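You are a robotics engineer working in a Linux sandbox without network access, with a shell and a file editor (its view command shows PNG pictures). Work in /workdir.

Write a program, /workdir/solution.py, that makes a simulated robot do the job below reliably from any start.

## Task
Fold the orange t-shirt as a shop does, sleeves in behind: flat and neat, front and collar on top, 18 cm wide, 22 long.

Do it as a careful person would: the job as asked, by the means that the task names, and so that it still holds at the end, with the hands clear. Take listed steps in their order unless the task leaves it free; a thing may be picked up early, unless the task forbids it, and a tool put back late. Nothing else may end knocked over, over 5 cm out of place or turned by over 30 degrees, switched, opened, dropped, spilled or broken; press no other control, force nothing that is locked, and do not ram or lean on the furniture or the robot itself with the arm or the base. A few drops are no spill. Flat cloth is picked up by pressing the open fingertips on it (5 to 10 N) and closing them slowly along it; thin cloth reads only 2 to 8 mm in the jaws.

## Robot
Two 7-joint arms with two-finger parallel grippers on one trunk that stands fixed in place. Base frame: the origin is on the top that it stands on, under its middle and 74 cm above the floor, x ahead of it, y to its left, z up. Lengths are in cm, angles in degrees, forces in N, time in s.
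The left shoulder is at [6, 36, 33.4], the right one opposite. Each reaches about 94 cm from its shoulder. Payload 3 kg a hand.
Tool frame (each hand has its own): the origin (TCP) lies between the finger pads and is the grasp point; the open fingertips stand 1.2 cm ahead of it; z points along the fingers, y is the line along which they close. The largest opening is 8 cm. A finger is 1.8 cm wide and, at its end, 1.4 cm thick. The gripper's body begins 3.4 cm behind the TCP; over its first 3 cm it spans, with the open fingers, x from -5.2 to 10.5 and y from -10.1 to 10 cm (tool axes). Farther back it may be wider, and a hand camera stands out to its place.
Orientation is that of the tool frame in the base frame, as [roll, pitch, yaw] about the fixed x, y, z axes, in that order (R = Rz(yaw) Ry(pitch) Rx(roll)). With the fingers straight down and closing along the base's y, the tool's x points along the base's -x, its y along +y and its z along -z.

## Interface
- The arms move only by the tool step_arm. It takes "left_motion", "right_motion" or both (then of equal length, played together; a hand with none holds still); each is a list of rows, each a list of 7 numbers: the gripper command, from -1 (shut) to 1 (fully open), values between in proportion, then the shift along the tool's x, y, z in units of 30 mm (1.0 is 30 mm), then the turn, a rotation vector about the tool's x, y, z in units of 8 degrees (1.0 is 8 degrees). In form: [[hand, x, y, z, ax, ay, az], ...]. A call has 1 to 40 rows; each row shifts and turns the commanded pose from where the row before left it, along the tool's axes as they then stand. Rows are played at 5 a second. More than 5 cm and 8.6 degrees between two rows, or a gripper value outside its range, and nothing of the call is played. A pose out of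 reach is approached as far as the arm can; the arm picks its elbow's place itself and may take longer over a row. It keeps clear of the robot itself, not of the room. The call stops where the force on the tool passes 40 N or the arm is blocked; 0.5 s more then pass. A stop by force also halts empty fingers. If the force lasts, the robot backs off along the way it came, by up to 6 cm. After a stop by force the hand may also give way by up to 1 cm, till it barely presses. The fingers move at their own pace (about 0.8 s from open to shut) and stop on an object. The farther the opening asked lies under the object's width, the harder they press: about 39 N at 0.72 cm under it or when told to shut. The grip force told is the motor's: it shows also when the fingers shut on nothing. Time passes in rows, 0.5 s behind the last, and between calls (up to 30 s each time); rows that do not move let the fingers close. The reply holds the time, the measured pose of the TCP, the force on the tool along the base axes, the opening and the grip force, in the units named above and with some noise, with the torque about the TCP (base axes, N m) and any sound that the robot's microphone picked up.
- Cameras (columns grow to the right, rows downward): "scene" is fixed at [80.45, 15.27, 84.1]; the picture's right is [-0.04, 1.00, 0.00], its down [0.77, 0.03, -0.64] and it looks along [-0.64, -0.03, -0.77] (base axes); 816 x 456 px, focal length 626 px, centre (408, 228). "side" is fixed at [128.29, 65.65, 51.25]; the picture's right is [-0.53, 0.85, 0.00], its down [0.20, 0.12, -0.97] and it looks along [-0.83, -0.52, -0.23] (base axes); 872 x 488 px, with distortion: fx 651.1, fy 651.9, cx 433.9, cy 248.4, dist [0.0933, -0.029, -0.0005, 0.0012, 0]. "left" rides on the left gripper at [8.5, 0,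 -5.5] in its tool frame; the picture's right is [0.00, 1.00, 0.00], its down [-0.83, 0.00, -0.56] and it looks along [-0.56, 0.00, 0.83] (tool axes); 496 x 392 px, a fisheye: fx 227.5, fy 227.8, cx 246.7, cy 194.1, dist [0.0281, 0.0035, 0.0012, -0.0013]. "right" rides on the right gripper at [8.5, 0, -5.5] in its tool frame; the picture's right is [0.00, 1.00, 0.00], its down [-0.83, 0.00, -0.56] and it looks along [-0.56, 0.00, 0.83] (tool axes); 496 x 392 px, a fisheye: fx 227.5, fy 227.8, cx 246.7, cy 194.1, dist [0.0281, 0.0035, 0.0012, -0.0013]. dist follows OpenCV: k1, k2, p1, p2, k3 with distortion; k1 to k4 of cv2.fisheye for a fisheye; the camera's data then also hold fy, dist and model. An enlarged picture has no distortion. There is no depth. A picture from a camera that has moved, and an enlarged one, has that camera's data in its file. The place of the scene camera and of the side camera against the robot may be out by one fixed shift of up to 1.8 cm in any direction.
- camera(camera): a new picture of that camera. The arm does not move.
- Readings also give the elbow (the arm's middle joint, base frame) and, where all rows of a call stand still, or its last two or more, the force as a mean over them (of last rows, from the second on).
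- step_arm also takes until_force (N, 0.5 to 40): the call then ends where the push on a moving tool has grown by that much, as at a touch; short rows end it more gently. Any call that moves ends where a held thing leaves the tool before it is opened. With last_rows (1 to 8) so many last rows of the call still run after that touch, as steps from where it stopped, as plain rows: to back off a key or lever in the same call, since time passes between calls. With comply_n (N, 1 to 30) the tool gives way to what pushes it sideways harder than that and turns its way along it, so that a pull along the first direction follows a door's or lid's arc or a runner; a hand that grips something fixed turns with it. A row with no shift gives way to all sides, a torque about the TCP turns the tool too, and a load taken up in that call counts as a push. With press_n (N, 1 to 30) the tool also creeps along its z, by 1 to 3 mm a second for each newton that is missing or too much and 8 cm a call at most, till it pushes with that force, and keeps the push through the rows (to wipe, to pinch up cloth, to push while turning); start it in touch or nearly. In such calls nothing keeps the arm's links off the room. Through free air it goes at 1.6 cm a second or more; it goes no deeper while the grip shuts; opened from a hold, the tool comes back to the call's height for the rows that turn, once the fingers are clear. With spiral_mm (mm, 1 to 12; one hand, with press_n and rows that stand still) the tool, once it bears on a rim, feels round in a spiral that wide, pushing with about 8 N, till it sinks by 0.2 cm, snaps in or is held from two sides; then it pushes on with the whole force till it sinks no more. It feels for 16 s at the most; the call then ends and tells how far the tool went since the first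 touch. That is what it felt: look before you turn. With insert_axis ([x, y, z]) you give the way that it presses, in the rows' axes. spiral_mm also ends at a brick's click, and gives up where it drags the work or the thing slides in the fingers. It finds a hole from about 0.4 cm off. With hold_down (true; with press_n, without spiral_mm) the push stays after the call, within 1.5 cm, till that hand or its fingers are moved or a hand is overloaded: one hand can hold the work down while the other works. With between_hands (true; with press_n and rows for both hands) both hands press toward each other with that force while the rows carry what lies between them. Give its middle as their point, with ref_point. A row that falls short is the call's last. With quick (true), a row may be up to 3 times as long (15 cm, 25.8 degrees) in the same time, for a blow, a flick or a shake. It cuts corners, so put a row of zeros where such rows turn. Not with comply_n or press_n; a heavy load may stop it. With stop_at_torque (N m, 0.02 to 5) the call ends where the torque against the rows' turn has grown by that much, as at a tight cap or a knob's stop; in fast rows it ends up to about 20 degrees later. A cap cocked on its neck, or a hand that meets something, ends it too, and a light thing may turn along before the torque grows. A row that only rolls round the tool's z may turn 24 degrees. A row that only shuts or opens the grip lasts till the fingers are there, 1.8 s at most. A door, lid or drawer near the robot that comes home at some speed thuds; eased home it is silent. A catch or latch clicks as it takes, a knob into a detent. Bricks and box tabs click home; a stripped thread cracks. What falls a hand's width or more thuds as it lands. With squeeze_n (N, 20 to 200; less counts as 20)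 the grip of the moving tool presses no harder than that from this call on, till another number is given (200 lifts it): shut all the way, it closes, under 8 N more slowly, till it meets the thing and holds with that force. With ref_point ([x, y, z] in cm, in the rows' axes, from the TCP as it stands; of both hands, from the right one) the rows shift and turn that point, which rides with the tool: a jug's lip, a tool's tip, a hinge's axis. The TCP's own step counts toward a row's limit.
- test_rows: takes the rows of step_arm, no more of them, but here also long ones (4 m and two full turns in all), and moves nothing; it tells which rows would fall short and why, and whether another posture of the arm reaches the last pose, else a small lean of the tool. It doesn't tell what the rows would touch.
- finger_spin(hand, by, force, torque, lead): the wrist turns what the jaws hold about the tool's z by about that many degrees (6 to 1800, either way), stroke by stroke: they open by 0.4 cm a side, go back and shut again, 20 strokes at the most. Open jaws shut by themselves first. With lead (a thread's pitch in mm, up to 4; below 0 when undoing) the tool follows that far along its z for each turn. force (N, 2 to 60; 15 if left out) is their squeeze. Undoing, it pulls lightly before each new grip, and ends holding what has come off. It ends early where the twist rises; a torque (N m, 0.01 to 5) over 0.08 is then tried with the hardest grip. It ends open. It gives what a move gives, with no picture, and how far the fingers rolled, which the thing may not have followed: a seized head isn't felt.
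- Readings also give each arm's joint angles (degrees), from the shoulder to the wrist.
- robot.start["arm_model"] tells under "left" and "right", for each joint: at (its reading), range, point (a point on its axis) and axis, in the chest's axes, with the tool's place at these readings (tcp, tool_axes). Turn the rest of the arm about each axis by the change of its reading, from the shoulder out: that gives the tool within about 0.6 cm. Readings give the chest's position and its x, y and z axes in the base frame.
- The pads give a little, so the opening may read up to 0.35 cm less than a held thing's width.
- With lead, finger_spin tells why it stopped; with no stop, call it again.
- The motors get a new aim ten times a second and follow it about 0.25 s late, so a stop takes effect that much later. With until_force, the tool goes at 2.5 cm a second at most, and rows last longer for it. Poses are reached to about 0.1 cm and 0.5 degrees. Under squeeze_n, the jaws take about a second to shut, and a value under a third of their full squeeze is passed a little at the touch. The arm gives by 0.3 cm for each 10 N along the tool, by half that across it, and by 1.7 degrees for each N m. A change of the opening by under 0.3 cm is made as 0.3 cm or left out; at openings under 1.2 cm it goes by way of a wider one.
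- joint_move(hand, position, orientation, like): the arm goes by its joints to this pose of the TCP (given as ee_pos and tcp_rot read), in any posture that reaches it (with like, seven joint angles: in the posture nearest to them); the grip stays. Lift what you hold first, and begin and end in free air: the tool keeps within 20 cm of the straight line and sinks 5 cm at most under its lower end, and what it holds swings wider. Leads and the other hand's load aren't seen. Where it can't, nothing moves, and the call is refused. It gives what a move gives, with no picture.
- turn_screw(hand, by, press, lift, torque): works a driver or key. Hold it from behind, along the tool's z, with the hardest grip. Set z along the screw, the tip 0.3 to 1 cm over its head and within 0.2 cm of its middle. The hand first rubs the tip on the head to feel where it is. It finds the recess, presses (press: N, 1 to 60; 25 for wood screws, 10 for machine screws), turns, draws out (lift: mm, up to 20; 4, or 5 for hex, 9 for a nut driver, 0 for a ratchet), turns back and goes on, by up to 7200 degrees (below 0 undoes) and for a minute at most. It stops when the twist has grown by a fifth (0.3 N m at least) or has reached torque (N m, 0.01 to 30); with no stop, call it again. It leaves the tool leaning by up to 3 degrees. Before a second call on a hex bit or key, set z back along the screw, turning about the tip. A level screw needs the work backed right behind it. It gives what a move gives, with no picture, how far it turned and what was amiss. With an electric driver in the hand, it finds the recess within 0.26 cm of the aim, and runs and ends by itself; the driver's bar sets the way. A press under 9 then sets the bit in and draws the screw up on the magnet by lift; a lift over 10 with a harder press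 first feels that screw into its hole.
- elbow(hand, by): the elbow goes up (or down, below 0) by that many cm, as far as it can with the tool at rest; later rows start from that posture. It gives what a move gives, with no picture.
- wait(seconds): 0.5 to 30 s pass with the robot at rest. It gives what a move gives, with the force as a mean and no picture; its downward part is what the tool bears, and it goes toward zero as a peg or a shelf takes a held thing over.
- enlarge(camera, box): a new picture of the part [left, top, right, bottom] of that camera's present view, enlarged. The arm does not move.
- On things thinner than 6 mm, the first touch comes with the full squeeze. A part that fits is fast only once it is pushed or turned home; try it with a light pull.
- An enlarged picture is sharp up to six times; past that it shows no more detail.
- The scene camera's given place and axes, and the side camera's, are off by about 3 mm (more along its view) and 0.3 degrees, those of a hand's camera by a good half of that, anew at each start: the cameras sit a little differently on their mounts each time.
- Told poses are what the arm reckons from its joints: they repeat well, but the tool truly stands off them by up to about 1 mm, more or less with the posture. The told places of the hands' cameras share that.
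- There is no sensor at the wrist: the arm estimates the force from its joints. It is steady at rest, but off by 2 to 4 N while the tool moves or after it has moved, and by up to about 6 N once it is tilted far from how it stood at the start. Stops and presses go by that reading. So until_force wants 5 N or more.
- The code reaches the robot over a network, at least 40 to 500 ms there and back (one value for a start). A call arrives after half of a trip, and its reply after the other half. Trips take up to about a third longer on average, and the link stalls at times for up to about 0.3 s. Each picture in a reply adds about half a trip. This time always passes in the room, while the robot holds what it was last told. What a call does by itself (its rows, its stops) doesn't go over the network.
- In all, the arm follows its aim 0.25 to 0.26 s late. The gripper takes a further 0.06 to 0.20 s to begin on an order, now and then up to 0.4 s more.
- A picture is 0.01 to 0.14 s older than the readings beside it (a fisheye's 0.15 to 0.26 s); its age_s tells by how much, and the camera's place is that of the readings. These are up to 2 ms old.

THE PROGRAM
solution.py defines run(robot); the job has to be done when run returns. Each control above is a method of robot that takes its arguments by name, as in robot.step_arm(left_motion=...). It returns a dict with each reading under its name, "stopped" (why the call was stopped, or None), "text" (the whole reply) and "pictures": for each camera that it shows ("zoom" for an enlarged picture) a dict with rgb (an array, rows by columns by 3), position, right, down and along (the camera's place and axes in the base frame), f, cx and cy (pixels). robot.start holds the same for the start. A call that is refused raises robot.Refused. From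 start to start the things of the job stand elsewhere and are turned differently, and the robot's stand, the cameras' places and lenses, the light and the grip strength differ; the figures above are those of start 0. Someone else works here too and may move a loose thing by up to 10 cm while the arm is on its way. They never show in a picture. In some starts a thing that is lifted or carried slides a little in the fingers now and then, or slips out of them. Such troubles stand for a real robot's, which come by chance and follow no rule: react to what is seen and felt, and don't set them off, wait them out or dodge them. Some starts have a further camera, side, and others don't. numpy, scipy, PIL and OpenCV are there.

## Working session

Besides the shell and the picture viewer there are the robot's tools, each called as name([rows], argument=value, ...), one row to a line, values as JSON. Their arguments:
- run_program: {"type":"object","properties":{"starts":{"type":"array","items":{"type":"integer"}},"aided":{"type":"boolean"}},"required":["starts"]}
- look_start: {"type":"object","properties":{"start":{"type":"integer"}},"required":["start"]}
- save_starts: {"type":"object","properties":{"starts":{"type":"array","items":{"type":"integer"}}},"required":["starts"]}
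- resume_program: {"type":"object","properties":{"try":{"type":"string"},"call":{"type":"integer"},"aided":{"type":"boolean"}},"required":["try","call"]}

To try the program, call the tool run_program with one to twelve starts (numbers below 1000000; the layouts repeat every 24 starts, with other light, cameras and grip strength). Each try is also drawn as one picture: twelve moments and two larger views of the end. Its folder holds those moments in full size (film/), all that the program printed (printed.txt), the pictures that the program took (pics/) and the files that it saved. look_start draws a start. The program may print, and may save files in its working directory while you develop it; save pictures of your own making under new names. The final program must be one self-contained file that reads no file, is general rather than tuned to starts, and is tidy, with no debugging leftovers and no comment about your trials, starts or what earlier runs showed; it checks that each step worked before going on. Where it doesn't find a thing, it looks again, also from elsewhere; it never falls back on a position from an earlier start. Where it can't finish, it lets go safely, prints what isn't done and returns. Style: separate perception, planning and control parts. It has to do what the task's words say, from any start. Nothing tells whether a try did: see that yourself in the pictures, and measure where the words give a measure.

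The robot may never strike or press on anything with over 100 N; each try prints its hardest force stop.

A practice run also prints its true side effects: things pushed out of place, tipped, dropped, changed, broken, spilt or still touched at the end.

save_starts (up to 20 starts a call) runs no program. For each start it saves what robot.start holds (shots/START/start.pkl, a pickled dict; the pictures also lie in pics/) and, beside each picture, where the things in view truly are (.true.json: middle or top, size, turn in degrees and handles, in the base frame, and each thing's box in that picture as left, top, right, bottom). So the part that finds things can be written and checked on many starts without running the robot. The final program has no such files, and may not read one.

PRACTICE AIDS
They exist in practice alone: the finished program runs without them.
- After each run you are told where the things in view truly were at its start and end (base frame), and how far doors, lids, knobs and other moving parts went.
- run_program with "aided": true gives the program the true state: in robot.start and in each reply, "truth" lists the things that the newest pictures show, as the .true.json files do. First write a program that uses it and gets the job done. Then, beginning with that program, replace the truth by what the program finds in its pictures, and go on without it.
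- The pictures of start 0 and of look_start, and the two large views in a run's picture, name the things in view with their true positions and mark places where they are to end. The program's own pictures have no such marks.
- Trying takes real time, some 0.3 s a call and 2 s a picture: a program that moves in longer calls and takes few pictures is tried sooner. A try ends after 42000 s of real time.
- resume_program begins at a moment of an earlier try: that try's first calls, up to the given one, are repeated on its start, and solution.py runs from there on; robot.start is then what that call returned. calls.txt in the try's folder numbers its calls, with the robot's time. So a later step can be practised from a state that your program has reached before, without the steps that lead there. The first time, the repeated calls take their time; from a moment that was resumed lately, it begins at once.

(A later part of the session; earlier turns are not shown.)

```bash
cd /workdir; cat src/a_base.py src/b_view.py src/c_scene.py src/d_shirt.py
```

```text
"""Fold a crumpled t-shirt the way a shop does, with two arms.

The shirt is hung by two corners and laid down again till it lies flat on its back. It is then lifted by a crease
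and laid down on its two sides, lifted by its middle and laid down on its hem half, and patted flat. The hands'
cameras look at the result of every step, and the job starts over when the shirt has not come out neat.

Lengths are in cm and angles in degrees, in the base frame; joint angles are in radians.
"""
import contextlib
import itertools
import time
from dataclasses import dataclass, replace
from functools import partial

import cv2
import numpy as np
from scipy import ndimage
from scipy.spatial.transform import Rotation as Rot

SIDES = ("left", "right")
SIGN = {"left": 1.0, "right": -1.0}
UP = np.array([0.0, 0.0, 1.0])


class Trouble(Exception):
    """A step could not be planned, or did not go as planned."""


class Lost(Trouble):
    """The fingers did not get the cloth, or did not keep it."""


class GiveUp(Exception):
    """The job cannot be finished."""


def norm(v):
    return np.linalg.norm(v, axis=-1)


def unit(v):
    v = np.asarray(v, float)
    return v / (norm(v)[..., None] + 1e-12)


def at(xy, z):
    return np.array([xy[0], xy[1], z], float)


def bearing(v):
    """Angle of a direction on the table, from x toward y."""
    return float(np.degrees(np.arctan2(v[1], v[0])))


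def toward(degrees):
    """Unit directions on the table for these bearings."""
    a = np.radians(degrees)
    return np.stack([np.cos(a), np.sin(a)], -1)


def left_of(v):
    v = np.asarray(v, float)
    return np.stack([-v[..., 1], v[..., 0]], -1)


def wrap(degrees, period=360.0):
    return (degrees + period / 2) % period - period / 2


def turn(rotvec):
    """Rotation matrices for rotation vectors."""
    v = np.asarray(rotvec, float)
    return Rot.from_rotvec(v.reshape(-1, 3)).as_matrix().reshape(*v.shape, 3)


def turn_between(start, end):
    """Rotation vectors, in base axes, that take the orientations `start` to `end`."""
    m = end @ np.swapaxes(start, -1, -2)
    return Rot.from_matrix(m.reshape(-1, 3, 3)).as_rotvec().reshape(m.shape[:-1])


# ----------------------------------------------------------------------------------------------------------------------
# Perception: cameras
# ----------------------------------------------------------------------------------------------------------------------

class View:
    """A picture with its camera: maps between pixels and the base frame. An enlarged one is part of a `whole`."""

    def __init__(self, pic, whole=None):
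        self.whole = whole or self
        self.rgb = np.ascontiguousarray(pic["rgb"], dtype=np.uint8)
        self.pos = np.array(pic["position"], float)
        self.axes = np.array([pic["right"], pic["down"], pic["along"]], float)
        self.focal = np.array([pic["f"], pic.get("fy") or pic["f"]], float)
        self.centre = np.array([pic["cx"], pic["cy"]], float)
        self.fisheye = np.array(pic["dist"], float) if pic.get("model") == "fisheye" else None

    def project(self, pts):
        """Pixels of base-frame points, and which of them fall inside the picture."""
        c = (np.asarray(pts, float) - self.pos) @ self.axes.T
        if self.fisheye is not None:
            r = np.hypot(c[..., 0], c[..., 1]) + 1e-9
            t = np.arctan2(r, c[..., 2])
            xy = c[..., :2] * (t * np.polyval([*self.fisheye[::-1], 1], t * t) / r)[..., None]
            ok = t < 1.12
        else:
            xy = c[..., :2] / np.maximum(c[..., 2:], 1e-3)
            ok = (c[..., 2] > 0) & (norm(xy) < 5.0)
        px = xy * self.focal + self.centre
        h, w = self.rgb.shape[:2]
        ok = ok & (px[..., 0] >= 0) & (px[..., 0] <= w - 1) & (px[..., 1] >= 0) & (px[..., 1] <= h - 1)
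        return px, ok

    def behind_gripper(self, pts):
        """Which points the open fingers or the palm hide from their hand's camera."""
        x, y = np.moveaxis((self.whole.project(pts)[0] - self.whole.centre) / self.whole.focal, -1, 0)
        return (y > 0.55) | ((y > 0.22) & (np.abs(x) > 0.3))

    def box(self, xy, margin):
        """The part of the picture that shows these points of the table, with a margin round them."""
        around = (xy[:, None] + margin * toward(np.arange(0, 360, 45))).reshape(-1, 2)
        px, size = self.project(np.column_stack([around, np.zeros(len(around))]))[0], self.rgb.shape[1::-1]
        return np.clip([px.min(0), px.max(0)], 0, size).astype(int).ravel().tolist()

    def sample(self, pts, image):
        """Values of an image of this view at base-frame points, and which of them fall inside it."""
        px, ok = self.project(pts)
        px = np.clip(px, -9999, 9999).astype(np.float32)
        return cv2.remap(image, px[..., 0], px[..., 1], cv2.INTER_LINEAR), ok


# ----------------------------------------------------------------------------------------------------------------------
# Perception: the cloth on the table
# ----------------------------------------------------------------------------------------------------------------------

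CELL = 0.25  # of the table maps
CORNER = np.array([-8.0, -48.0])
GRID = np.stack(np.meshgrid(np.arange(-8, 66, CELL), np.arange(-48, 48, CELL), indexing="ij"), -1)
CLOTH_LEVEL = 0.5  # height of the outline of cloth that lies spread out
FARTHEST = 60.0  # stands for the table's edge where none is in view


def lookup(image, xy):
    """Values of a table map at points of the table."""
    cells = (np.asarray(xy, float) - CORNER) / CELL
    values = ndimage.map_coordinates(image, cells.reshape(-1, 2).T, output=float, order=1, mode="nearest")
    return values.reshape(cells.shape[:-1])


def morph(mask, operation, radius):
    disc = cv2.getStructuringElement(cv2.MORPH_ELLIPSE, (2 * round(radius / CELL) + 1,) * 2)
    return cv2.morphologyEx(mask.astype(np.uint8), operation, disc) > 0


def local_mean(values, where, radius):
    total, weight = (cv2.GaussianBlur(np.float32(m), (0, 0), radius / CELL) for m in (values * where, where))
    return total / (weight + 1e-3)


def largest_blob(mask):
    labels, count = ndimage.label(mask)
    return labels == 1 + np.argmax(np.bincount(labels.ravel())[1:]) if count else mask


def depth_map(mask):
    """Distance to the mask's outline, positive inside."""
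    inside, outside = ndimage.distance_transform_edt(mask), ndimage.distance_transform_edt(~mask)
    return CELL * np.where(mask, inside - 0.5, 0.5 - outside)


def trace(mask):
    """Points round the mask's outline, one cell apart."""
    contours, _ = cv2.findContours(mask.astype(np.uint8), cv2.RETR_EXTERNAL, cv2.CHAIN_APPROX_NONE)
    ring = smoothed(contours[0][:, 0, ::-1] * CELL + CORNER, 0.2)
    ring = np.vstack([ring, ring[:1]])
    walked = np.r_[0, np.cumsum(norm(np.diff(ring, axis=0)))]
    return np.column_stack([np.interp(np.arange(0, walked[-1], CELL), walked, c) for c in ring.T])


def smoothed(values, length, order=0):
    """Values along an outline, averaged over about that length."""
    return ndimage.gaussian_filter1d(np.asarray(values, float), length / CELL, axis=0, order=order, mode="wrap")


def stitch_contrast(view, outline, normals):
    """How dark a line runs beside each point of the outline, where hem, cuffs and collar have their stitches."""
    across = np.arange(-2.5, 4.5, 0.07)
    points = smoothed(outline, 0.75)[:, None] + across[:, None] * normals[:, None]
    points = np.dstack([points, np.full(points.shape[:2], CLOTH_LEVEL)])
    rgb, inside = view.sample(points, cv2.GaussianBlur(view.rgb.astype(np.float32), (0, 0), view.focal[0] / 900))
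    seen = inside.all(1) & ~view.behind_gripper(points).any(1)
    if not seen.any():
        return np.zeros(len(outline))
    warmth = smoothed(np.log((rgb[..., 0] + 4) / (rgb[..., 2] + 4)), 0.25)
    split = (np.median(warmth[seen][:, across < -1]) + np.median(warmth[seen][:, across > 1])) / 2
    border = smoothed(np.argmin(np.cumsum((warmth[:, across < 1.7] > split) - 0.5, 1), 1), 0.25)
    rows, columns = np.mgrid[:len(outline), 11:31]
    light = ndimage.map_coordinates(np.log(rgb[..., :2].sum(-1) + 8), [rows, border[:, None] + columns], order=1)
    light = smoothed(ndimage.gaussian_filter1d(light, 0.7), 0.4)
    dips = ndimage.maximum_filter1d(np.minimum(light[:, :-8], light[:, 8:]) - light[:, 4:-4], 3)
    return smoothed(np.clip(dips[:, 1:-1], -0.01, 0.07), 0.75).max(1) * seen


def height_map(views, mask):
    """Heights at which the weave and the wrinkles in two views agree best, and how well, for the cells of a mask."""
    def blur(image, length):
        return cv2.GaussianBlur(image, (0, 0), length / CELL)

    def pattern(view, light, z):
        laid = view.sample(np.dstack([GRID[box], np.full(mask[box].shape, z)]), light)[0]
        laid -= blur(laid, 0.8)
        return laid / np.sqrt(blur(laid ** 2, 0.8) + 2e-5)

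    box, levels = ndimage.find_objects(mask.astype(int))[0], np.arange(0, 7.6, 0.1)
    lights = [np.log(cv2.GaussianBlur(view.rgb.astype(np.float32), (0, 0), 0.7).sum(-1) + 8) for view in views]
    matches = [np.prod([pattern(*both, z) for both in zip(views, lights)], 0) for z in levels]
    matches = ndimage.gaussian_filter(matches, (2, 1.5 / CELL, 1.5 / CELL))[:, mask[box]]
    return levels[matches.argmax(0)], matches.max(0)


class TableMap:
    """One hand camera's picture laid out on the table, with how much each cell is coloured like the cloth."""

    def __init__(self, view, level=CLOTH_LEVEL):
        ground = np.dstack([GRID, np.full(GRID.shape[:2], level)])
        rgb, inside = view.sample(ground, cv2.GaussianBlur(view.rgb.astype(np.float32), (0, 0), 0.6))
        self.seen = inside & ~view.behind_gripper(ground)
        self.light = np.log(rgb + 4)
        warmth = self.light[..., 0] - self.light[..., 2]
        table, cloth = self._levels(warmth[self.seen & (np.abs(GRID - [25, 0]) < [16, 28]).all(-1)])
        self.warmth = (warmth - table) / max(cloth - table, 0.4)

    @staticmethod
    def _levels(warmth):
        """Typical warmth of the table and of the cloth."""
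        low, high = np.percentile(warmth, [25, 97])
        for _ in range(6):
            split = (low + high) / 2
            low, high = np.median(warmth[warmth <= split]), np.median(warmth[warmth >= split])
        return low, high

    def edge(self):
        """How far ahead the table ends: there the hue changes all along a line."""
        bare = self.seen & (np.abs(GRID[..., 1]) < 36) & (self.warmth < 0.5)
        hue = self.light - self.light.mean(-1, keepdims=True)
        change, both = norm(hue[8:] - hue[:-8]), bare[8:] & bare[:-8]
        changed = (both & (change > 0.12)).sum(1) > 0.6 * both.sum(1) + 10
        x = GRID[4:-4, 0, 0]
        found = x[changed & (x > 30) & (x < FARTHEST)]
        return found[found < found[0] + 2.1].mean() if len(found) else FARTHEST

    def cloth(self, edge):
        """Masks of the whole shirt and of the white print on its front."""
        on_table = self.seen & (GRID[..., 0] < edge - 0.5)
        bare = on_table & (self.warmth > -0.6) & ~morph(self.warmth > 0.55, cv2.MORPH_DILATE, 1.5)
        warmth = self.warmth - np.minimum(local_mean(self.warmth, bare, 5.0), 0.05)
        orange = largest_blob(morph(self.seen & (warmth > 0.5), cv2.MORPH_OPEN, 0.5))
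        bright = self.light[..., 1] > local_mean(self.light[..., 1], orange, 2.0) + 0.25
        labels, _ = ndimage.label(on_table & bright & (warmth < -0.1))
        near, white = morph(orange, cv2.MORPH_DILATE, 1.25), np.zeros_like(orange)
        for blob in (labels == i for i in np.unique(labels[near]) if i):
            rim = blob & ~ndimage.binary_erosion(blob)
            white |= blob & (near[rim].mean() > 0.5)
        patch = morph(orange | white, cv2.MORPH_CLOSE, 0.75) & morph(white, cv2.MORPH_DILATE, 2.0)
        return ndimage.binary_fill_holes(orange | patch), white


@dataclass
class Star:
    """The print on the shirt's front: its middle, the bearing of one of its five points, and how true its shape is."""
    middle: np.ndarray
    point: float
    trueness: float


def find_star(masks):
    """The star, from the views that show most of it; None if too little of it shows."""
    masks = np.array([largest_blob(mask) for mask in masks])
    cells = [GRID[mask] for mask in masks if mask.sum() > max(0.85 * masks.sum((1, 2)).max(), 15 / CELL ** 2)]
    if not cells:
        return None
    spokes = np.concatenate([(c - c.mean(0)) @ [1, 1j] for c in cells]) + 1e-9
    moment = (spokes ** 5 / np.abs(spokes) ** 2).sum() / (np.abs(spokes) ** 3).sum()
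    return Star(np.mean([c.mean(0) for c in cells], 0), np.degrees(np.angle(moment)) / 5, abs(moment))


class Scene:
    """The shirt on the table, mapped from pictures taken from above."""

    def __init__(self, views, level=CLOTH_LEVEL, edge=FARTHEST):
        self.views, self.maps = views, [TableMap(view, level) for view in views]
        self.edge = edge if edge < FARTHEST else min(m.edge() for m in self.maps)
        self.masks, prints = np.swapaxes([m.cloth(self.edge) for m in self.maps], 0, 1)
        seen = np.array([m.seen for m in self.maps])
        self.mask = largest_blob(morph((self.masks | ~seen).all(0) & self.masks.any(0), cv2.MORPH_OPEN, 0.5))
        self.print = prints.any(0) & self.mask
        self.star = find_star(prints & self.mask)
        self.face_up = self.print.sum() * CELL ** 2 > 10
        self.area = self.mask.sum() * CELL ** 2
        if self.area < 120:
            raise Trouble("the shirt is not in view")
        self.centre = GRID[self.mask].mean(0)
        self.depth = depth_map(self.mask)
        self.outline = trace(self.mask)
        normals = unit(left_of(smoothed(self.outline, 0.75, order=1)))
        self.normals = normals * np.sign(lookup(self.depth, self.outline + normals).mean())
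        self.stitched = np.zeros(len(self.outline))

    def footprint(self):
        """The mask with the low parts that a slanting view cuts off, taken from the camera that is nearer above."""
        distances = [np.where(m.seen, norm(GRID - view.pos[:2]), np.inf) for m, view in zip(self.maps, self.views)]
        rim = np.choose(np.argmin(distances, 0), self.masks) & morph(self.mask, cv2.MORPH_DILATE, 2.5)
        return largest_blob(morph(self.mask | rim, cv2.MORPH_CLOSE, 1.0))

    def quarters(self):
        """The outline in four parts, each worth an enlarged picture."""
        halves = np.array_split(self.outline[np.argsort(self.outline[:, 1])], 2)
        return [part for half in halves for part in np.array_split(half[np.argsort(half[:, 0])], 2)]

    def read_stitches(self, views):
        """Note, from 0 to 1, where the outline is a stitched edge of the shirt rather than a fold."""
        contrast = np.max([stitch_contrast(view, self.outline, self.normals) for view in views], 0)
        self.stitched = np.clip((contrast - 0.014) / 0.022, 0, 1)

    def between(self, first, second):
        """Indices of the outline along the shorter way from one index to another."""
        steps = int(wrap(second - first, len(self.outline)))
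        return (first + np.sign(steps) * np.arange(abs(steps) + 1)) % len(self.outline)

    def stitched_beside(self, index, near, far):
        """How much of the outline is stitched before and after an index, between two distances from it."""
        steps = np.arange(near / CELL, far / CELL).astype(int)
        return self.stitched.take([index - steps, index + steps], mode="wrap").mean(1)

    def agrees(self, view, point):
        """Whether a newer picture shows the cloth round that point where it was."""
        now, distance = TableMap(view), norm(GRID - point)
        warmth = now.light[..., 0] - now.light[..., 2]
        around = now.seen & (distance < 11) & self.shows(GRID) & ~morph(self.print, cv2.MORPH_DILATE, 1.5)
        sight = [lookup(self.depth, GRID + (view.pos[:2] - GRID) * z / view.pos[2]) for z in range(8)]
        cloth, table = around & (self.depth > 1.0), around & (np.max(sight, 0) < -2.0)
        bare = now.seen & (distance < 25) & self.shows(GRID) & (np.max(sight, 0) < -2.0)
        if not (cloth.any() and bare.any()):
            return True
        high, low = np.percentile(warmth[cloth], 60), np.percentile(warmth[table if table.sum() > 300 else bare], 40)
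        come, gone = table & (warmth > (high + low) / 2), cloth & (warmth < low + 0.15 * (high - low))
        return high - low > 0.15 and ((come | gone) & (distance < 6)).sum() * CELL ** 2 < 4

    def shows(self, points):
        """Which points lie on the table, where cloth would be seen."""
        return points[..., 0] < self.edge - 0.5

    def bluntness(self, points, radius=4.0):
        """What part of a ring round each point is covered by cloth."""
        ring = np.asarray(points)[..., None, :] + radius * toward(np.arange(0, 360, 6))
        return np.clip(lookup(self.depth, ring) + 0.5, 0, 1).mean(-1)

    def tips(self):
        """Indices at which the outline juts out, sharpest first."""
        bluntness, found = (self.bluntness(self.outline) + self.bluntness(self.outline, 2.0)) / 2, []
        for i in np.argsort(bluntness):
            if bluntness[i] < 0.45 and (norm(self.outline[found] - self.outline[i]) > 4.5).all():
                found.append(i)
        return found


# ----------------------------------------------------------------------------------------------------------------------
# Perception: the shape of the shirt
# ----------------------------------------------------------------------------------------------------------------------

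# Outline of the flat shirt, from the middle of its hem past armpit, cuff and shoulder to its neck.
HALF_SHIRT = np.array([[0, 0], [15.5, 0], [15.8, 26], [19.8, 26], [24, 34.3], [13, 40.5], [4.5, 44.3], [0, 43.6]])
SHIRT = np.vstack([HALF_SHIRT, HALF_SHIRT[::-1] * [-1, 1]])
RIM = np.concatenate([np.linspace(a, b, int(norm(b - a)) + 1)[:-1] for a, b in zip(SHIRT, SHIRT[1:])])
HEM_WIDTH, FULL_LENGTH, STAR_HEIGHT = 31.0, 44.3, 29.5
WIDTH, LENGTH = 18.0, 22.0  # of the folded shirt
HALO = 0.4  # by so much a thick packet looks larger than it is

# Weights of `pair_features` that tell the corners of the hem, and the cuffs, from other tips of the outline.
LIKE_HEM = {"any": 8.5, "bent": -0.7, "skew": -0.37, "blunt": -13.7, "backed": 0.29, "apart": -13.1, "too long": -0.15,
            "stitched between": 5.7, "stitched at tips": -1.1, "from print": 0.17, "from far end": -0.24,
            "beside star": -0.25}
LIKE_CUFFS = {"any": 1.1, "undercut": 1.17, "backed": 0.29, "overtopped": -0.24, "apart": -12.6, "opposed": 2.2,
              "stitched between": -3.2, "beside star": -0.34}


@dataclass
class Shirt:
    """A shirt that lies spread out: the middle of its hem and the way to its collar.

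    Its own coordinates are u, across it and away from the robot, and v, from the hem to the collar.
    """
    hem: np.ndarray
    up: np.ndarray

    @property
    def across(self):
        return left_of(self.up) * np.sign(left_of(self.up)[0] + 1e-9)

    def place(self, uv):
        return self.hem + np.asarray(uv, float) @ np.array([self.across, self.up])

    def local(self, xy):
        return (xy - self.hem) @ np.array([self.across, self.up]).T

    def misfit(self, scene):
        """Mean distance between its outline and the scene's. The sleeves count less, and the hem may be turned up."""
        (u, v), points = np.abs(RIM).T, self.place(RIM)
        weights = np.select([v < 5, u > 16], [0.0, 0.4 * scene.shows(points)], 1.0)
        off = np.minimum(np.abs(lookup(scene.depth, points)), 6)
        outside = [-cv2.pointPolygonTest(np.float32(SHIRT), tuple(p), True) for p in self.local(scene.outline[::4])]
        return np.average(off, weights=weights) + np.maximum(outside, 0).mean()

    def gaps(self, scene):
        """How far the cloth falls short of the outline: at the hem, the outer side, and the top between the creases."""
        (u, v), points = RIM.T, self.place(RIM)
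        short = np.maximum(-lookup(scene.depth, points), 0) * scene.shows(points)
        parts = (v < 0.5) & (np.abs(u) < 12), (v > 7) & (v < 22) & (u > 0), (v > 38) & (np.abs(u) < 11)
        return np.array([short[part].max() for part in parts])


def find_shirt(scene):
    """The pose in which a spread-out shirt has its print on the star and its outline nearest to the scene's."""
    ways, heights = toward(scene.star.point + np.arange(0, 360, 72)), STAR_HEIGHT + np.arange(-1, 1.1, 0.5)
    poses = [Shirt(scene.star.middle - height * up, up) for up in ways for height in heights]
    return min(poses, key=lambda shirt: shirt.misfit(scene))


@dataclass
class Bounds:
    """The smallest box round a folded shirt, what part of it is cloth, and how far off its axis the star lies."""
    middle: np.ndarray
    up: np.ndarray
    width: float
    length: float
    thickness: float
    filled: float
    off_centre: float

    def __str__(self):
        return f"{self.width:.1f} cm wide, {self.length:.1f} cm long and {self.thickness:.1f} cm thick"

    def flaw_as_strip(self):
        """How far it is from a tidy shirt with its sides folded in; up to 1 will do."""
        return max(abs(self.width - WIDTH) / 2.4, (1 - self.filled) / 0.175, self.off_centre / 2.2)

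    def flaw_as_packet(self):
        """How far it is from a neatly folded shirt; up to 1 will do."""
        off_size = np.abs(np.subtract([self.width, self.length], [WIDTH, LENGTH]) - HALO).max()
        return max(off_size / 1.6, (1 - self.filled) / 0.175, self.off_centre / 2.2, self.thickness / 1.75 - 1)


def find_bounds(scene, up):
    """The bounds of a folded shirt whose collar lies roughly in the direction `up`."""
    mask = scene.footprint()
    outline, ways = trace(mask), toward(bearing(up) + np.arange(-30, 30.1, 0.5))
    axes = min(np.stack([left_of(ways), ways], 1), key=lambda axes: np.ptp(outline @ axes.T, axis=0).prod())
    low, high = np.percentile(outline @ axes.T, [0, 100], axis=0)
    middle, size = (low + high) / 2 @ axes, high - low + CELL
    off_centre = abs((scene.star.middle - middle) @ axes[0]) if scene.star else np.inf
    return Bounds(middle, axes[1], *size, thickness(scene, mask), mask.sum() * CELL ** 2 / size.prod(), off_centre)


def thickness(scene, mask):
    """How high the higher parts of the cloth stand, away from its edges and where the views agree well."""
    heights, matches = height_map(scene.views, mask)
    depths = depth_map(mask)[mask]
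    inner = depths > min(2.5, depths.max() / 2)
    return np.percentile(heights[inner & (matches >= np.percentile(matches[inner], 25))], 75)


def inward_of(scene, corners):
    """The direction square to the line between two corners that leads into the cloth."""
    normal = left_of(unit(corners[1] - corners[0]))
    return normal * np.sign(normal @ (scene.centre - corners[0]) + 1e-9)


def pair_features(scene, ends, up):
    """What the outline looks like at and between two tips. `up` is the way in which the collar is thought to lie."""
    corners, between = scene.outline[ends], scene.between(*ends)
    inward, rays = inward_of(scene, corners), unit(corners - scene.centre)
    flanks = lookup(scene.depth, corners[:, None] + np.outer([3, 6, 9], inward))
    from_print = norm(corners - GRID[scene.print].mean(0)) - 22 if scene.print.sum() > 40 else 0
    return {"bent": np.abs(lookup(scene.depth, np.linspace(*corners, 15)[1:-1])).mean(),
            "skew": np.abs(flanks).mean(),
            "undercut": np.maximum(-flanks, 0).mean(),
            "blunt": scene.bluntness(corners, 8.0).max(),
            "backed": lookup(scene.depth, corners.mean(0) + 5 * inward),
            "overtopped": ((corners[0] - scene.outline) @ inward).max(),
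            "apart": len(between) / len(scene.outline),
            "opposed": -rays[0] @ rays[1],
            "stitched between": scene.stitched[between].mean(),
            "stitched at tips": sum(scene.stitched_beside(end, 1, 7).max() for end in ends),
            "from print": np.clip(from_print, -8, 8).sum(),
            "from far end": min((corners @ up).max() - (scene.outline @ up).min(), 15) if any(up) else 10,
            "beside star": abs((scene.star.middle - corners.mean(0)) @ left_of(inward)) if scene.star else 4,
            "span": norm(corners[0] - corners[1]),
            "too long": max(norm(corners[0] - corners[1]) - HEM_WIDTH - 1, 0),
            "any": 1.0}


def odds(weights, features):
    """Logarithm of the odds that a pair of tips is what the weights describe."""
    return sum(weight * features[name] for name, weight in weights.items())
```

```bash
cd /workdir; cat src/e_arm.py src/f_motion.py src/g_strokes.py
```

```text
# ----------------------------------------------------------------------------------------------------------------------
# Planning: motions of the arms
# ----------------------------------------------------------------------------------------------------------------------

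class Arm:
    """Kinematics and bulk of one arm. All methods work on many postures at once."""

    # Spheres that cover the hand: their centres in the tool frame, and their radii.
    HAND = np.array([[0, -7.8, -5.5, 3.0], [0, 7.8, -5.5, 3.0], [0, -7.8, -9.5, 3.5], [0, 7.8, -9, 3.3],
                     [0, -3.2, -7.2, 3.9], [0, 3.2, -7.2, 3.9], [-3.6, 0, -6.3, 2.9], [9.1, 0, -7, 2.6],
                     [5.5, 0, -8.7, 1.8], [-4.0, 4.3, -13.5, 3.9], [0, 0, -14, 4.8], [0, 0, -20, 4.8],
                     [0, 0, -26, 5.0]])
    RADII = np.r_[HAND[:, 3], 6.0, 5.5, 5.5, 6.5, 6.5, 10.0, 8.0]

    def __init__(self, side, model, chest):
        self.sign = SIGN[side]
        self.start = np.radians(model["at"])
        self.points = np.array(model["point"]) + chest
        self.axes = unit(model["axis"])
        self.skew = [np.cross(np.eye(3), a) for a in self.axes]
        self.tcp = np.array(model["tcp"]) + chest
        self.tool = Rot.from_matrix(np.array(model["tool_axes"]).T).as_matrix()
        self.base = self.points[0, :2]

    def forward(self, q):
        """TCP, tool orientation, and a point and the direction of each joint axis."""
        rot, shift, points, axes = np.tile(np.eye(3), (len(q), 1, 1)), 0.0, [], []
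        for axis, skew, point, angle in zip(self.axes, self.skew, self.points, (q - self.start).T[..., None, None]):
            points.append(rot @ point + shift)
            axes.append(rot @ axis)
            rot = rot @ (np.eye(3) + np.sin(angle) * skew + (1 - np.cos(angle)) * (skew @ skew))
            shift = points[-1] - rot @ point
        return rot @ self.tcp + shift, rot @ self.tool, np.stack(points, 1), np.stack(axes, 1)

    def follow(self, q, pos, rot):
        """One step of least joint motion toward the poses, which is how the arm picks its posture."""
        tcp, tool, points, axes = self.forward(q)
        jac = np.concatenate([np.cross(axes, tcp[:, None] - points) / 100, axes], -1)
        twist = np.cross(tool, rot, axis=1).sum(-1) / 2
        error = np.concatenate([(pos - tcp) / 100, twist], -1)[..., None]
        step = (jac @ np.linalg.solve(np.swapaxes(jac, 1, 2) @ jac + 2e-5 * np.eye(6), error))[..., 0]
        return q + step / np.maximum(norm(step) / 0.7, 1)[:, None]

    def spheres(self, q):
        """TCP and the centres of the spheres that cover hand, forearm and upper arm."""
        tcp, tool, points, axes = self.forward(q)
        hand = tcp[:, None] + (self.HAND[:, :3] * [1, self.sign, 1]) @ np.swapaxes(tool, 1, 2)
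        shoulder, elbow, wrist, aside = points[:, 1], points[:, 3], points[:, 5], -self.sign * axes[:, 5]
        back = axes[:, 4] * np.sign(((elbow - wrist) * axes[:, 4]).sum(-1, keepdims=True))
        links = [wrist, wrist + 7.5 * aside, wrist + 7 * aside + 10 * back, wrist + 3 * aside + 19 * back,
                 wrist + 29 * back, elbow, (shoulder + points[:, 2]) / 2]
        return tcp, np.concatenate([hand, np.stack(links, 1)], 1)


TIP_AHEAD = 1.2  # from the TCP to the fingertips
FINGERS_DOWN = np.diag([-1.0, 1.0, -1.0])


@dataclass
class Key:
    """A place that the fingertips pass, with the wished heading and lean of the hand there.

    `lean` points from the tips to the wrist, in degrees. `slack` tells how far place, heading and lean
    may cheaply differ from the wish. A `level` key keeps both fingertips at one height, a `tied` key
    keeps the orientation of the key before it, and `back` draws the hand back along its fingers.
    The search begins at the lean `guess`, where there is one.
    """
    tip: np.ndarray
    heading: float = 0.0
    lean: tuple = (0.0, 0.0)
    slack: tuple = (0.0, 25.0, 20.0)
    level: bool = False
    tied: bool = False
    back: float = 0.0
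    guess: tuple = (np.nan, np.nan)


def orientation(angles):
    """Tool orientations for rows of heading and lean, in degrees."""
    heading, x, y = np.moveaxis(np.radians(angles), -1, 0)
    return turn(np.stack([-y, x, 0 * x], -1)) @ turn(heading[..., None] * UP) @ FINGERS_DOWN


def angles_of(rot, near):
    """Heading and lean of a tool orientation, with the heading taken next to `near`."""
    wrist = -rot[:, 2]
    lean = unit(wrist[:2]) * np.arccos(np.clip(wrist[2], -1, 1))
    upright = turn([lean[1], -lean[0], 0]) @ rot
    return np.r_[near + wrap(bearing(-upright[:, 0]) - near), np.degrees(lean)]


def tool_pose(state):
    """TCP and orientation for states made of the fingertips' place, heading and lean."""
    rot = orientation(state[..., 3:])
    return state[..., :3] - TIP_AHEAD * rot[..., 2], rot


@dataclass
class Motion:
    """The states of both hands at the keys, with the plan's cost and its worst breach of a margin."""
    states: dict
    cost: float
    breach: float

    @property
    def safe(self):
        return self.breach < 1.0


class MotionPlanner:
    """Bends the hands' orientations along given keys till both arms keep clear of everything."""

    # Spheres that cover the mast and the two shoulders, the free room along x, and the easy range of each joint.
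    FIXED = np.array([[0, 0, 3, 5.4], [5, 0, 11, 3.8], [-1, 0, 11, 4.0]]
                     + [[2.6 - 0.26 * z, 0, z, 3.0] for z in range(18, 75, 7)]
                     + [[6, 36 * s, z, r] for s in (1, -1) for z, r in ((3, 10.0), (12, 11.0), (21, 11.0), (32, 15.0))])
    WALLS = (-25.0, 63.5)
    EASY = np.radians([[-150, 150], [-66, 95], [-150, 150], [38, 173], [-140, 140], [7, 172], [-204, 114]])
    MARGIN, JOINT_MARGIN = 2.0, np.radians(8.0)

    def __init__(self, arms):
        self.arms = arms

    def plan(self, joints, states, keys, rounds=12):
        """Gauss-Newton descent on the deviations from the wishes, from the given joints and hand states."""
        wish = np.array([[np.r_[k.tip, k.heading, k.lean] for k in keys[s]] for s in SIDES])
        slack = np.array([[np.repeat(k.slack, (3, 1, 2)) * (not k.tied) for k in keys[s]] for s in SIDES])
        free = np.flatnonzero(slack)
        start = np.array([states[s] for s in SIDES])
        spans = np.abs(np.diff(self._states(wish[None], start, keys)[0], axis=1))
        steps = np.ceil((spans / [7, 7, 7, 22, 15, 15]).max((0, 2)) + 1e-6).astype(int)
        x, best = self._first_guess(wish, keys).ravel()[free] / slack.ravel()[free], None
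        for stride in np.linspace(1.0, 0.4, rounds):
            off = np.zeros((len(free) + 1, slack.size))
            off[:, free] = x + np.vstack([np.zeros(len(free)), 0.01 * np.eye(len(free))])
            deviation = off.reshape(-1, *slack.shape) * slack
            path = self._states(wish + deviation, start, keys)
            breach = self._breaches(joints, path, steps)
            swing = np.diff(path[..., 3:], axis=2) - np.diff(self._states(wish[None], start, keys)[..., 3:], axis=2)
            terms = np.hstack([off[:, free], swing.reshape(len(off), -1) / 25, 3 * breach])
            cost = (terms[0] ** 2).sum()
            if best and cost > best.cost:
                x = best_x + 0.35 * (x - best_x)
                continue
            best, best_x = Motion(dict(zip(SIDES, path[0, :, 1:])), cost, breach[0].max()), x
            jac = (terms[1:] - terms[0]) / 0.01
            step = -np.linalg.solve(jac @ jac.T + 0.5 * np.eye(len(x)), jac @ terms[0])
            if np.abs(step).max(initial=0) < 0.05:
                break
            x = x + step * min(1.0, stride / np.abs(step).max())
        return best

    def _first_guess(self, wish, keys):
        """Near its own base a hand has to lean away from it, and far from it toward it."""
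        away = wish[..., :2] - np.array([self.arms[s].base for s in SIDES])[:, None]
        lacking = 2.0 * (36 - norm(away)) - (wish[..., 4:] * unit(away)).sum(-1)
        guess = np.zeros_like(wish)
        outward = np.clip(lacking, 0, 50) * np.clip(1.4 - wish[..., 2] / 55, 0, 1)
        inward = np.clip(2.5 * (np.hypot(norm(away), wish[..., 2] - 10) - 72), 0, 40)
        given = np.array([[k.guess for k in keys[s]] for s in SIDES]) - wish[..., 4:]
        guess[..., 4:] = np.where(np.isnan(given), unit(away) * (outward - inward)[..., None], given)
        return guess

    @staticmethod
    def _states(values, start, keys):
        """Paths of both hands from their start through the values, as the keys constrain them."""
        path = np.concatenate([np.broadcast_to(start[:, None], (len(values), 2, 1, 6)), values], 2)
        for hand, side in zip(np.moveaxis(path, 0, 2), SIDES):
            for before, state, key in zip(hand, hand[1:], keys[side]):
                if key.tied:
                    state[:, 3:] = before[:, 3:]
                if key.level:
                    along = toward(state[:, 3])
                    state[:, 4:] = along * (along * state[:, 4:]).sum(-1, keepdims=True)
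                if key.back:
                    state[:, :3] -= key.back * orientation(state[:, 3:])[..., 2]
        return path

    def _breaches(self, joints, path, steps):
        """How much of each margin the arms use up on their way: 0 is none, 1 is all."""
        dense = np.concatenate([np.linspace(path[:, :, i], path[:, :, i + 1], n + 1)[1:] for i, n in enumerate(steps)])
        found, balls = zip(*(self.sweep(s, joints[s], hand) for s, hand in zip(SIDES, np.moveaxis(dense, 2, 0))))
        found = np.dstack([*found, self.mutual(*balls)])
        return np.moveaxis(found, 0, 1)[:, found.any(1) | (np.arange(found.shape[2]) == 0)]

    def sweep(self, side, joints, paths):
        """Breaches and sphere centres of one arm along many paths of hand states, by step and path."""
        arm, q, postures = self.arms[side], np.tile(joints, (paths.shape[1], 1)), []
        places, rots = tool_pose(paths)
        for pos, rot in zip(places, rots):
            q = arm.follow(arm.follow(q, pos, rot), pos, rot)
            postures.append(q)
        q = np.concatenate(postures)
        tcp, centres = arm.spheres(q)
        outer, radii = centres[:, :-2], Arm.RADII
        gaps = [self._gaps(outer, self.FIXED[:, :3], self.FIXED[:, 3]) - radii[:-2],
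                np.minimum(centres[..., 0] - self.WALLS[0], self.WALLS[1] - centres[..., 0]) - radii,
                outer[..., 2] - radii[:-2] + 0.5]
        found = np.hstack([1 - np.hstack(gaps) / self.MARGIN, norm(tcp - places.reshape(-1, 3))[:, None] - 0.3,
                           (np.abs(np.sin(q[:, 1:2]) * np.sin(q[:, 2:3])) - 0.3) / 0.4,
                           1 - np.minimum(q - self.EASY[:, 0], self.EASY[:, 1] - q) / self.JOINT_MARGIN])
        return np.maximum(found, 0).reshape(*paths.shape[:2], -1), centres.reshape(*paths.shape[:2], -1, 3)

    def mutual(self, left, right):
        """Breaches of the margin between the two arms, from their sphere centres."""
        return np.maximum(1 - (self._gaps(left, right, Arm.RADII) - Arm.RADII - 0.8) / self.MARGIN, 0)

    @staticmethod
    def _gaps(points, centres, radii):
        """Distance from each point to the nearest of the spheres."""
        square = ((points ** 2).sum(-1)[..., None] + (centres ** 2).sum(-1)[..., None, :]
                  - 2 * points @ np.swapaxes(centres, -1, -2))
        return (np.sqrt(np.abs(square)) - radii).min(-1)


# ----------------------------------------------------------------------------------------------------------------------
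# Planning: pinches, and routes for the cloth
# ----------------------------------------------------------------------------------------------------------------------

HOLD = np.array([33.0, 0.0, 46.0])  # where the hands draw the hanging shirt taut
INSET = 0.9  # from the cloth's edge to a finger that stands on it
AROUND = np.mgrid[-6:6.1:CELL, -6:6.1:CELL].reshape(2, -1).T
WIDE_OPEN = 8.0
SECOND_CHOICE = 50.0  # cost of a pinch that is taken only where a better kind is out of reach


@dataclass
class Pinch:
    """Where to pinch up the cloth, along which line the fingers close, and how much cloth they take between them."""
    closing: np.ndarray
    bite: float
    thickness: float = 0.0
    lean: tuple = (0.0, 0.0)
    point: np.ndarray = None
    opening: float = 0.0
    cost: float = 0.0

    def gathers(self, direction):
        """How much cloth the closing fingers draw in from that direction."""
        return self.bite / 2 * abs(self.closing @ direction)


@dataclass
class Via:
    """Where the pinches are carried, one row each, how the hands lean there, and how far they may twist the cloth."""
    tips: np.ndarray
    lean: tuple = (0.0, 0.0)
    twist: float = 25.0


def pinches_on(scene, tip, like, turns, offsets=AROUND, inset=INSET):
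    """Pinches as near to `tip` as both fingers stand on cloth: `like`, turned by each angle at its cost."""
    near = tip + offsets
    for angle, cost in turns.items():
        closing = toward(bearing(like.closing) + angle)
        fingers = near[:, None] + np.outer([-0.5, 0, 0.5], closing) * like.bite
        points = near[(np.minimum(lookup(scene.depth, fingers), scene.edge - fingers[..., 0]) >= inset).all(1)]
        if len(points):
            point = points[np.argmin(norm(points - tip))]
            yield replace(like, point=point, closing=closing, opening=like.bite, cost=cost + norm(point - tip) ** 2 / 2)


def pinches_astride(scene, tip, like):
    """Pinches in which the fingers stand on the table on either side of a corner, and so take all its layers."""
    ring = toward(np.arange(0, 360, 6))
    bisector = bearing(np.clip(lookup(scene.depth, tip + 2.8 * ring) + 0.5, 0, 1) @ ring)
    ahead, aside = np.mgrid[-1.5:5:0.1, -4.5:4.51:0.1]
    for angle in (0, 17, -17, 32, -32):
        inward = toward(bisector + angle)
        cloth = lookup(scene.depth, tip + ahead[..., None] * inward + aside[..., None] * left_of(inward)) > 0
        depths, widths = ahead[:, 0] - ahead[cloth].min(), 0.1 * cloth.sum(1)
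        row = np.argmax((depths > 1.0) & (widths > like.bite) | (depths > 0.7 * like.bite))
        taken = aside[cloth & (ahead < ahead[row, 0] + 0.7)]
        if len(taken) and np.ptp(taken) + 0.6 < WIDE_OPEN and widths[row] > 1:
            point = tip + ahead[row, 0] * inward + (taken.min() + taken.max()) / 2 * left_of(inward)
            opening = min(np.ptp(taken) + 1.4, WIDE_OPEN)
            cost = angle ** 2 / 70 + 3 * max(opening - like.bite - 2.2, 0) ** 2
            if point[0] + abs(inward[1]) * opening / 2 < scene.edge - 0.5:
                yield Pinch(left_of(inward), widths[row], 0.0, like.lean, point, opening, cost)


def spot_at(scene, tip, like, turns, misses):
    """The ways to pinch the cloth at a tip. After a miss the fingers take more cloth, and in the other way."""
    like = replace(like, bite=like.bite + 0.5 * min(misses, 3))
    kinds = [pinches_astride(scene, tip, like), pinches_on(scene, tip, like, turns)]
    first, second = kinds[::-1] if misses % 2 else kinds
    return [*first, *(replace(pinch, cost=pinch.cost + SECOND_CHOICE) for pinch in second)]


def pair(middle, twist, width):
    """Left and right hand's tips for a pair that is turned by `twist` from lying along y."""
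    half = at(toward(90 + twist), 0) * width / 2
    return np.array([middle + half, middle - half])


def span(pinches):
    """Length of the cloth that is left between two pinches once they are shut."""
    line = pinches[0].point - pinches[1].point
    return norm(line) - 0.5 * sum(p.gathers(unit(line)) for p in pinches)


def hoist(pinches, middle, twist):
    """Lift the cloth by the left and the right pinch till it hangs at `middle` with that twist."""
    left, right = (p.point for p in pinches)
    start, first_twist = (left + right) / 2, wrap(bearing(left - right) - 90)
    halfway = np.maximum((start + middle[:2]) / 2, [30, -99])
    stages = (at(start, 6), first_twist), (at(halfway, 28), (first_twist + twist) / 2), (middle, twist)
    return [Via(pair(*stage, span(pinches))) for stage in stages]


def lay(start, end, twist, width, hang, last_lean=10.0):
    """Lower the hanging cloth while drawing it from start to end, so that it comes to lie behind the hands."""
    way, room = unit(end - start), norm(end - start)
    stages = ((0, hang + 3, 0), (0.04, hang, 0), (0.21, 0.84 * hang, 0), (0.56, 0.5 * hang, 5),
              (0.9, 4.5, last_lean / 2), (1, 1.4, last_lean))
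    vias = []
    for part, z, lean in stages:
        # A steep descent at the end would let the cloth buckle out beyond it, over the table's edge.
        farthest = np.clip(room - 0.45 * (z - 4.5), 0, room)
        ahead = min(part * max(room, 1.05 * hang), farthest)
        vias.append(Via(pair(at(start + ahead * way, z), twist, width), lean * way))
    return vias


def sweep(pinches, end, way, stages, stretch):
    """Lift the cloth and take it through stages, each a distance along `way` from `end`, a height and a lean."""
    points, leans = np.array([p.point for p in pinches]), np.array([p.lean for p in pinches])
    line = points[0] - points[1]
    twist = bearing(way) + 180 * (left_of(way) @ line < 0)
    vias = [Via(pair(at(end + ahead * way, z), twist, norm(line) + stretch), leans + lean * way, 15.0)
            for ahead, z, lean in stages]
    return [Via(np.column_stack([points, [4.0, 4.0]]), leans, 15.0), *vias]


def last_way(route):
    """The direction in which the hands go at the end of a route."""
    return unit((route[-1].tips - route[-4].tips).mean(0)[:2])
```

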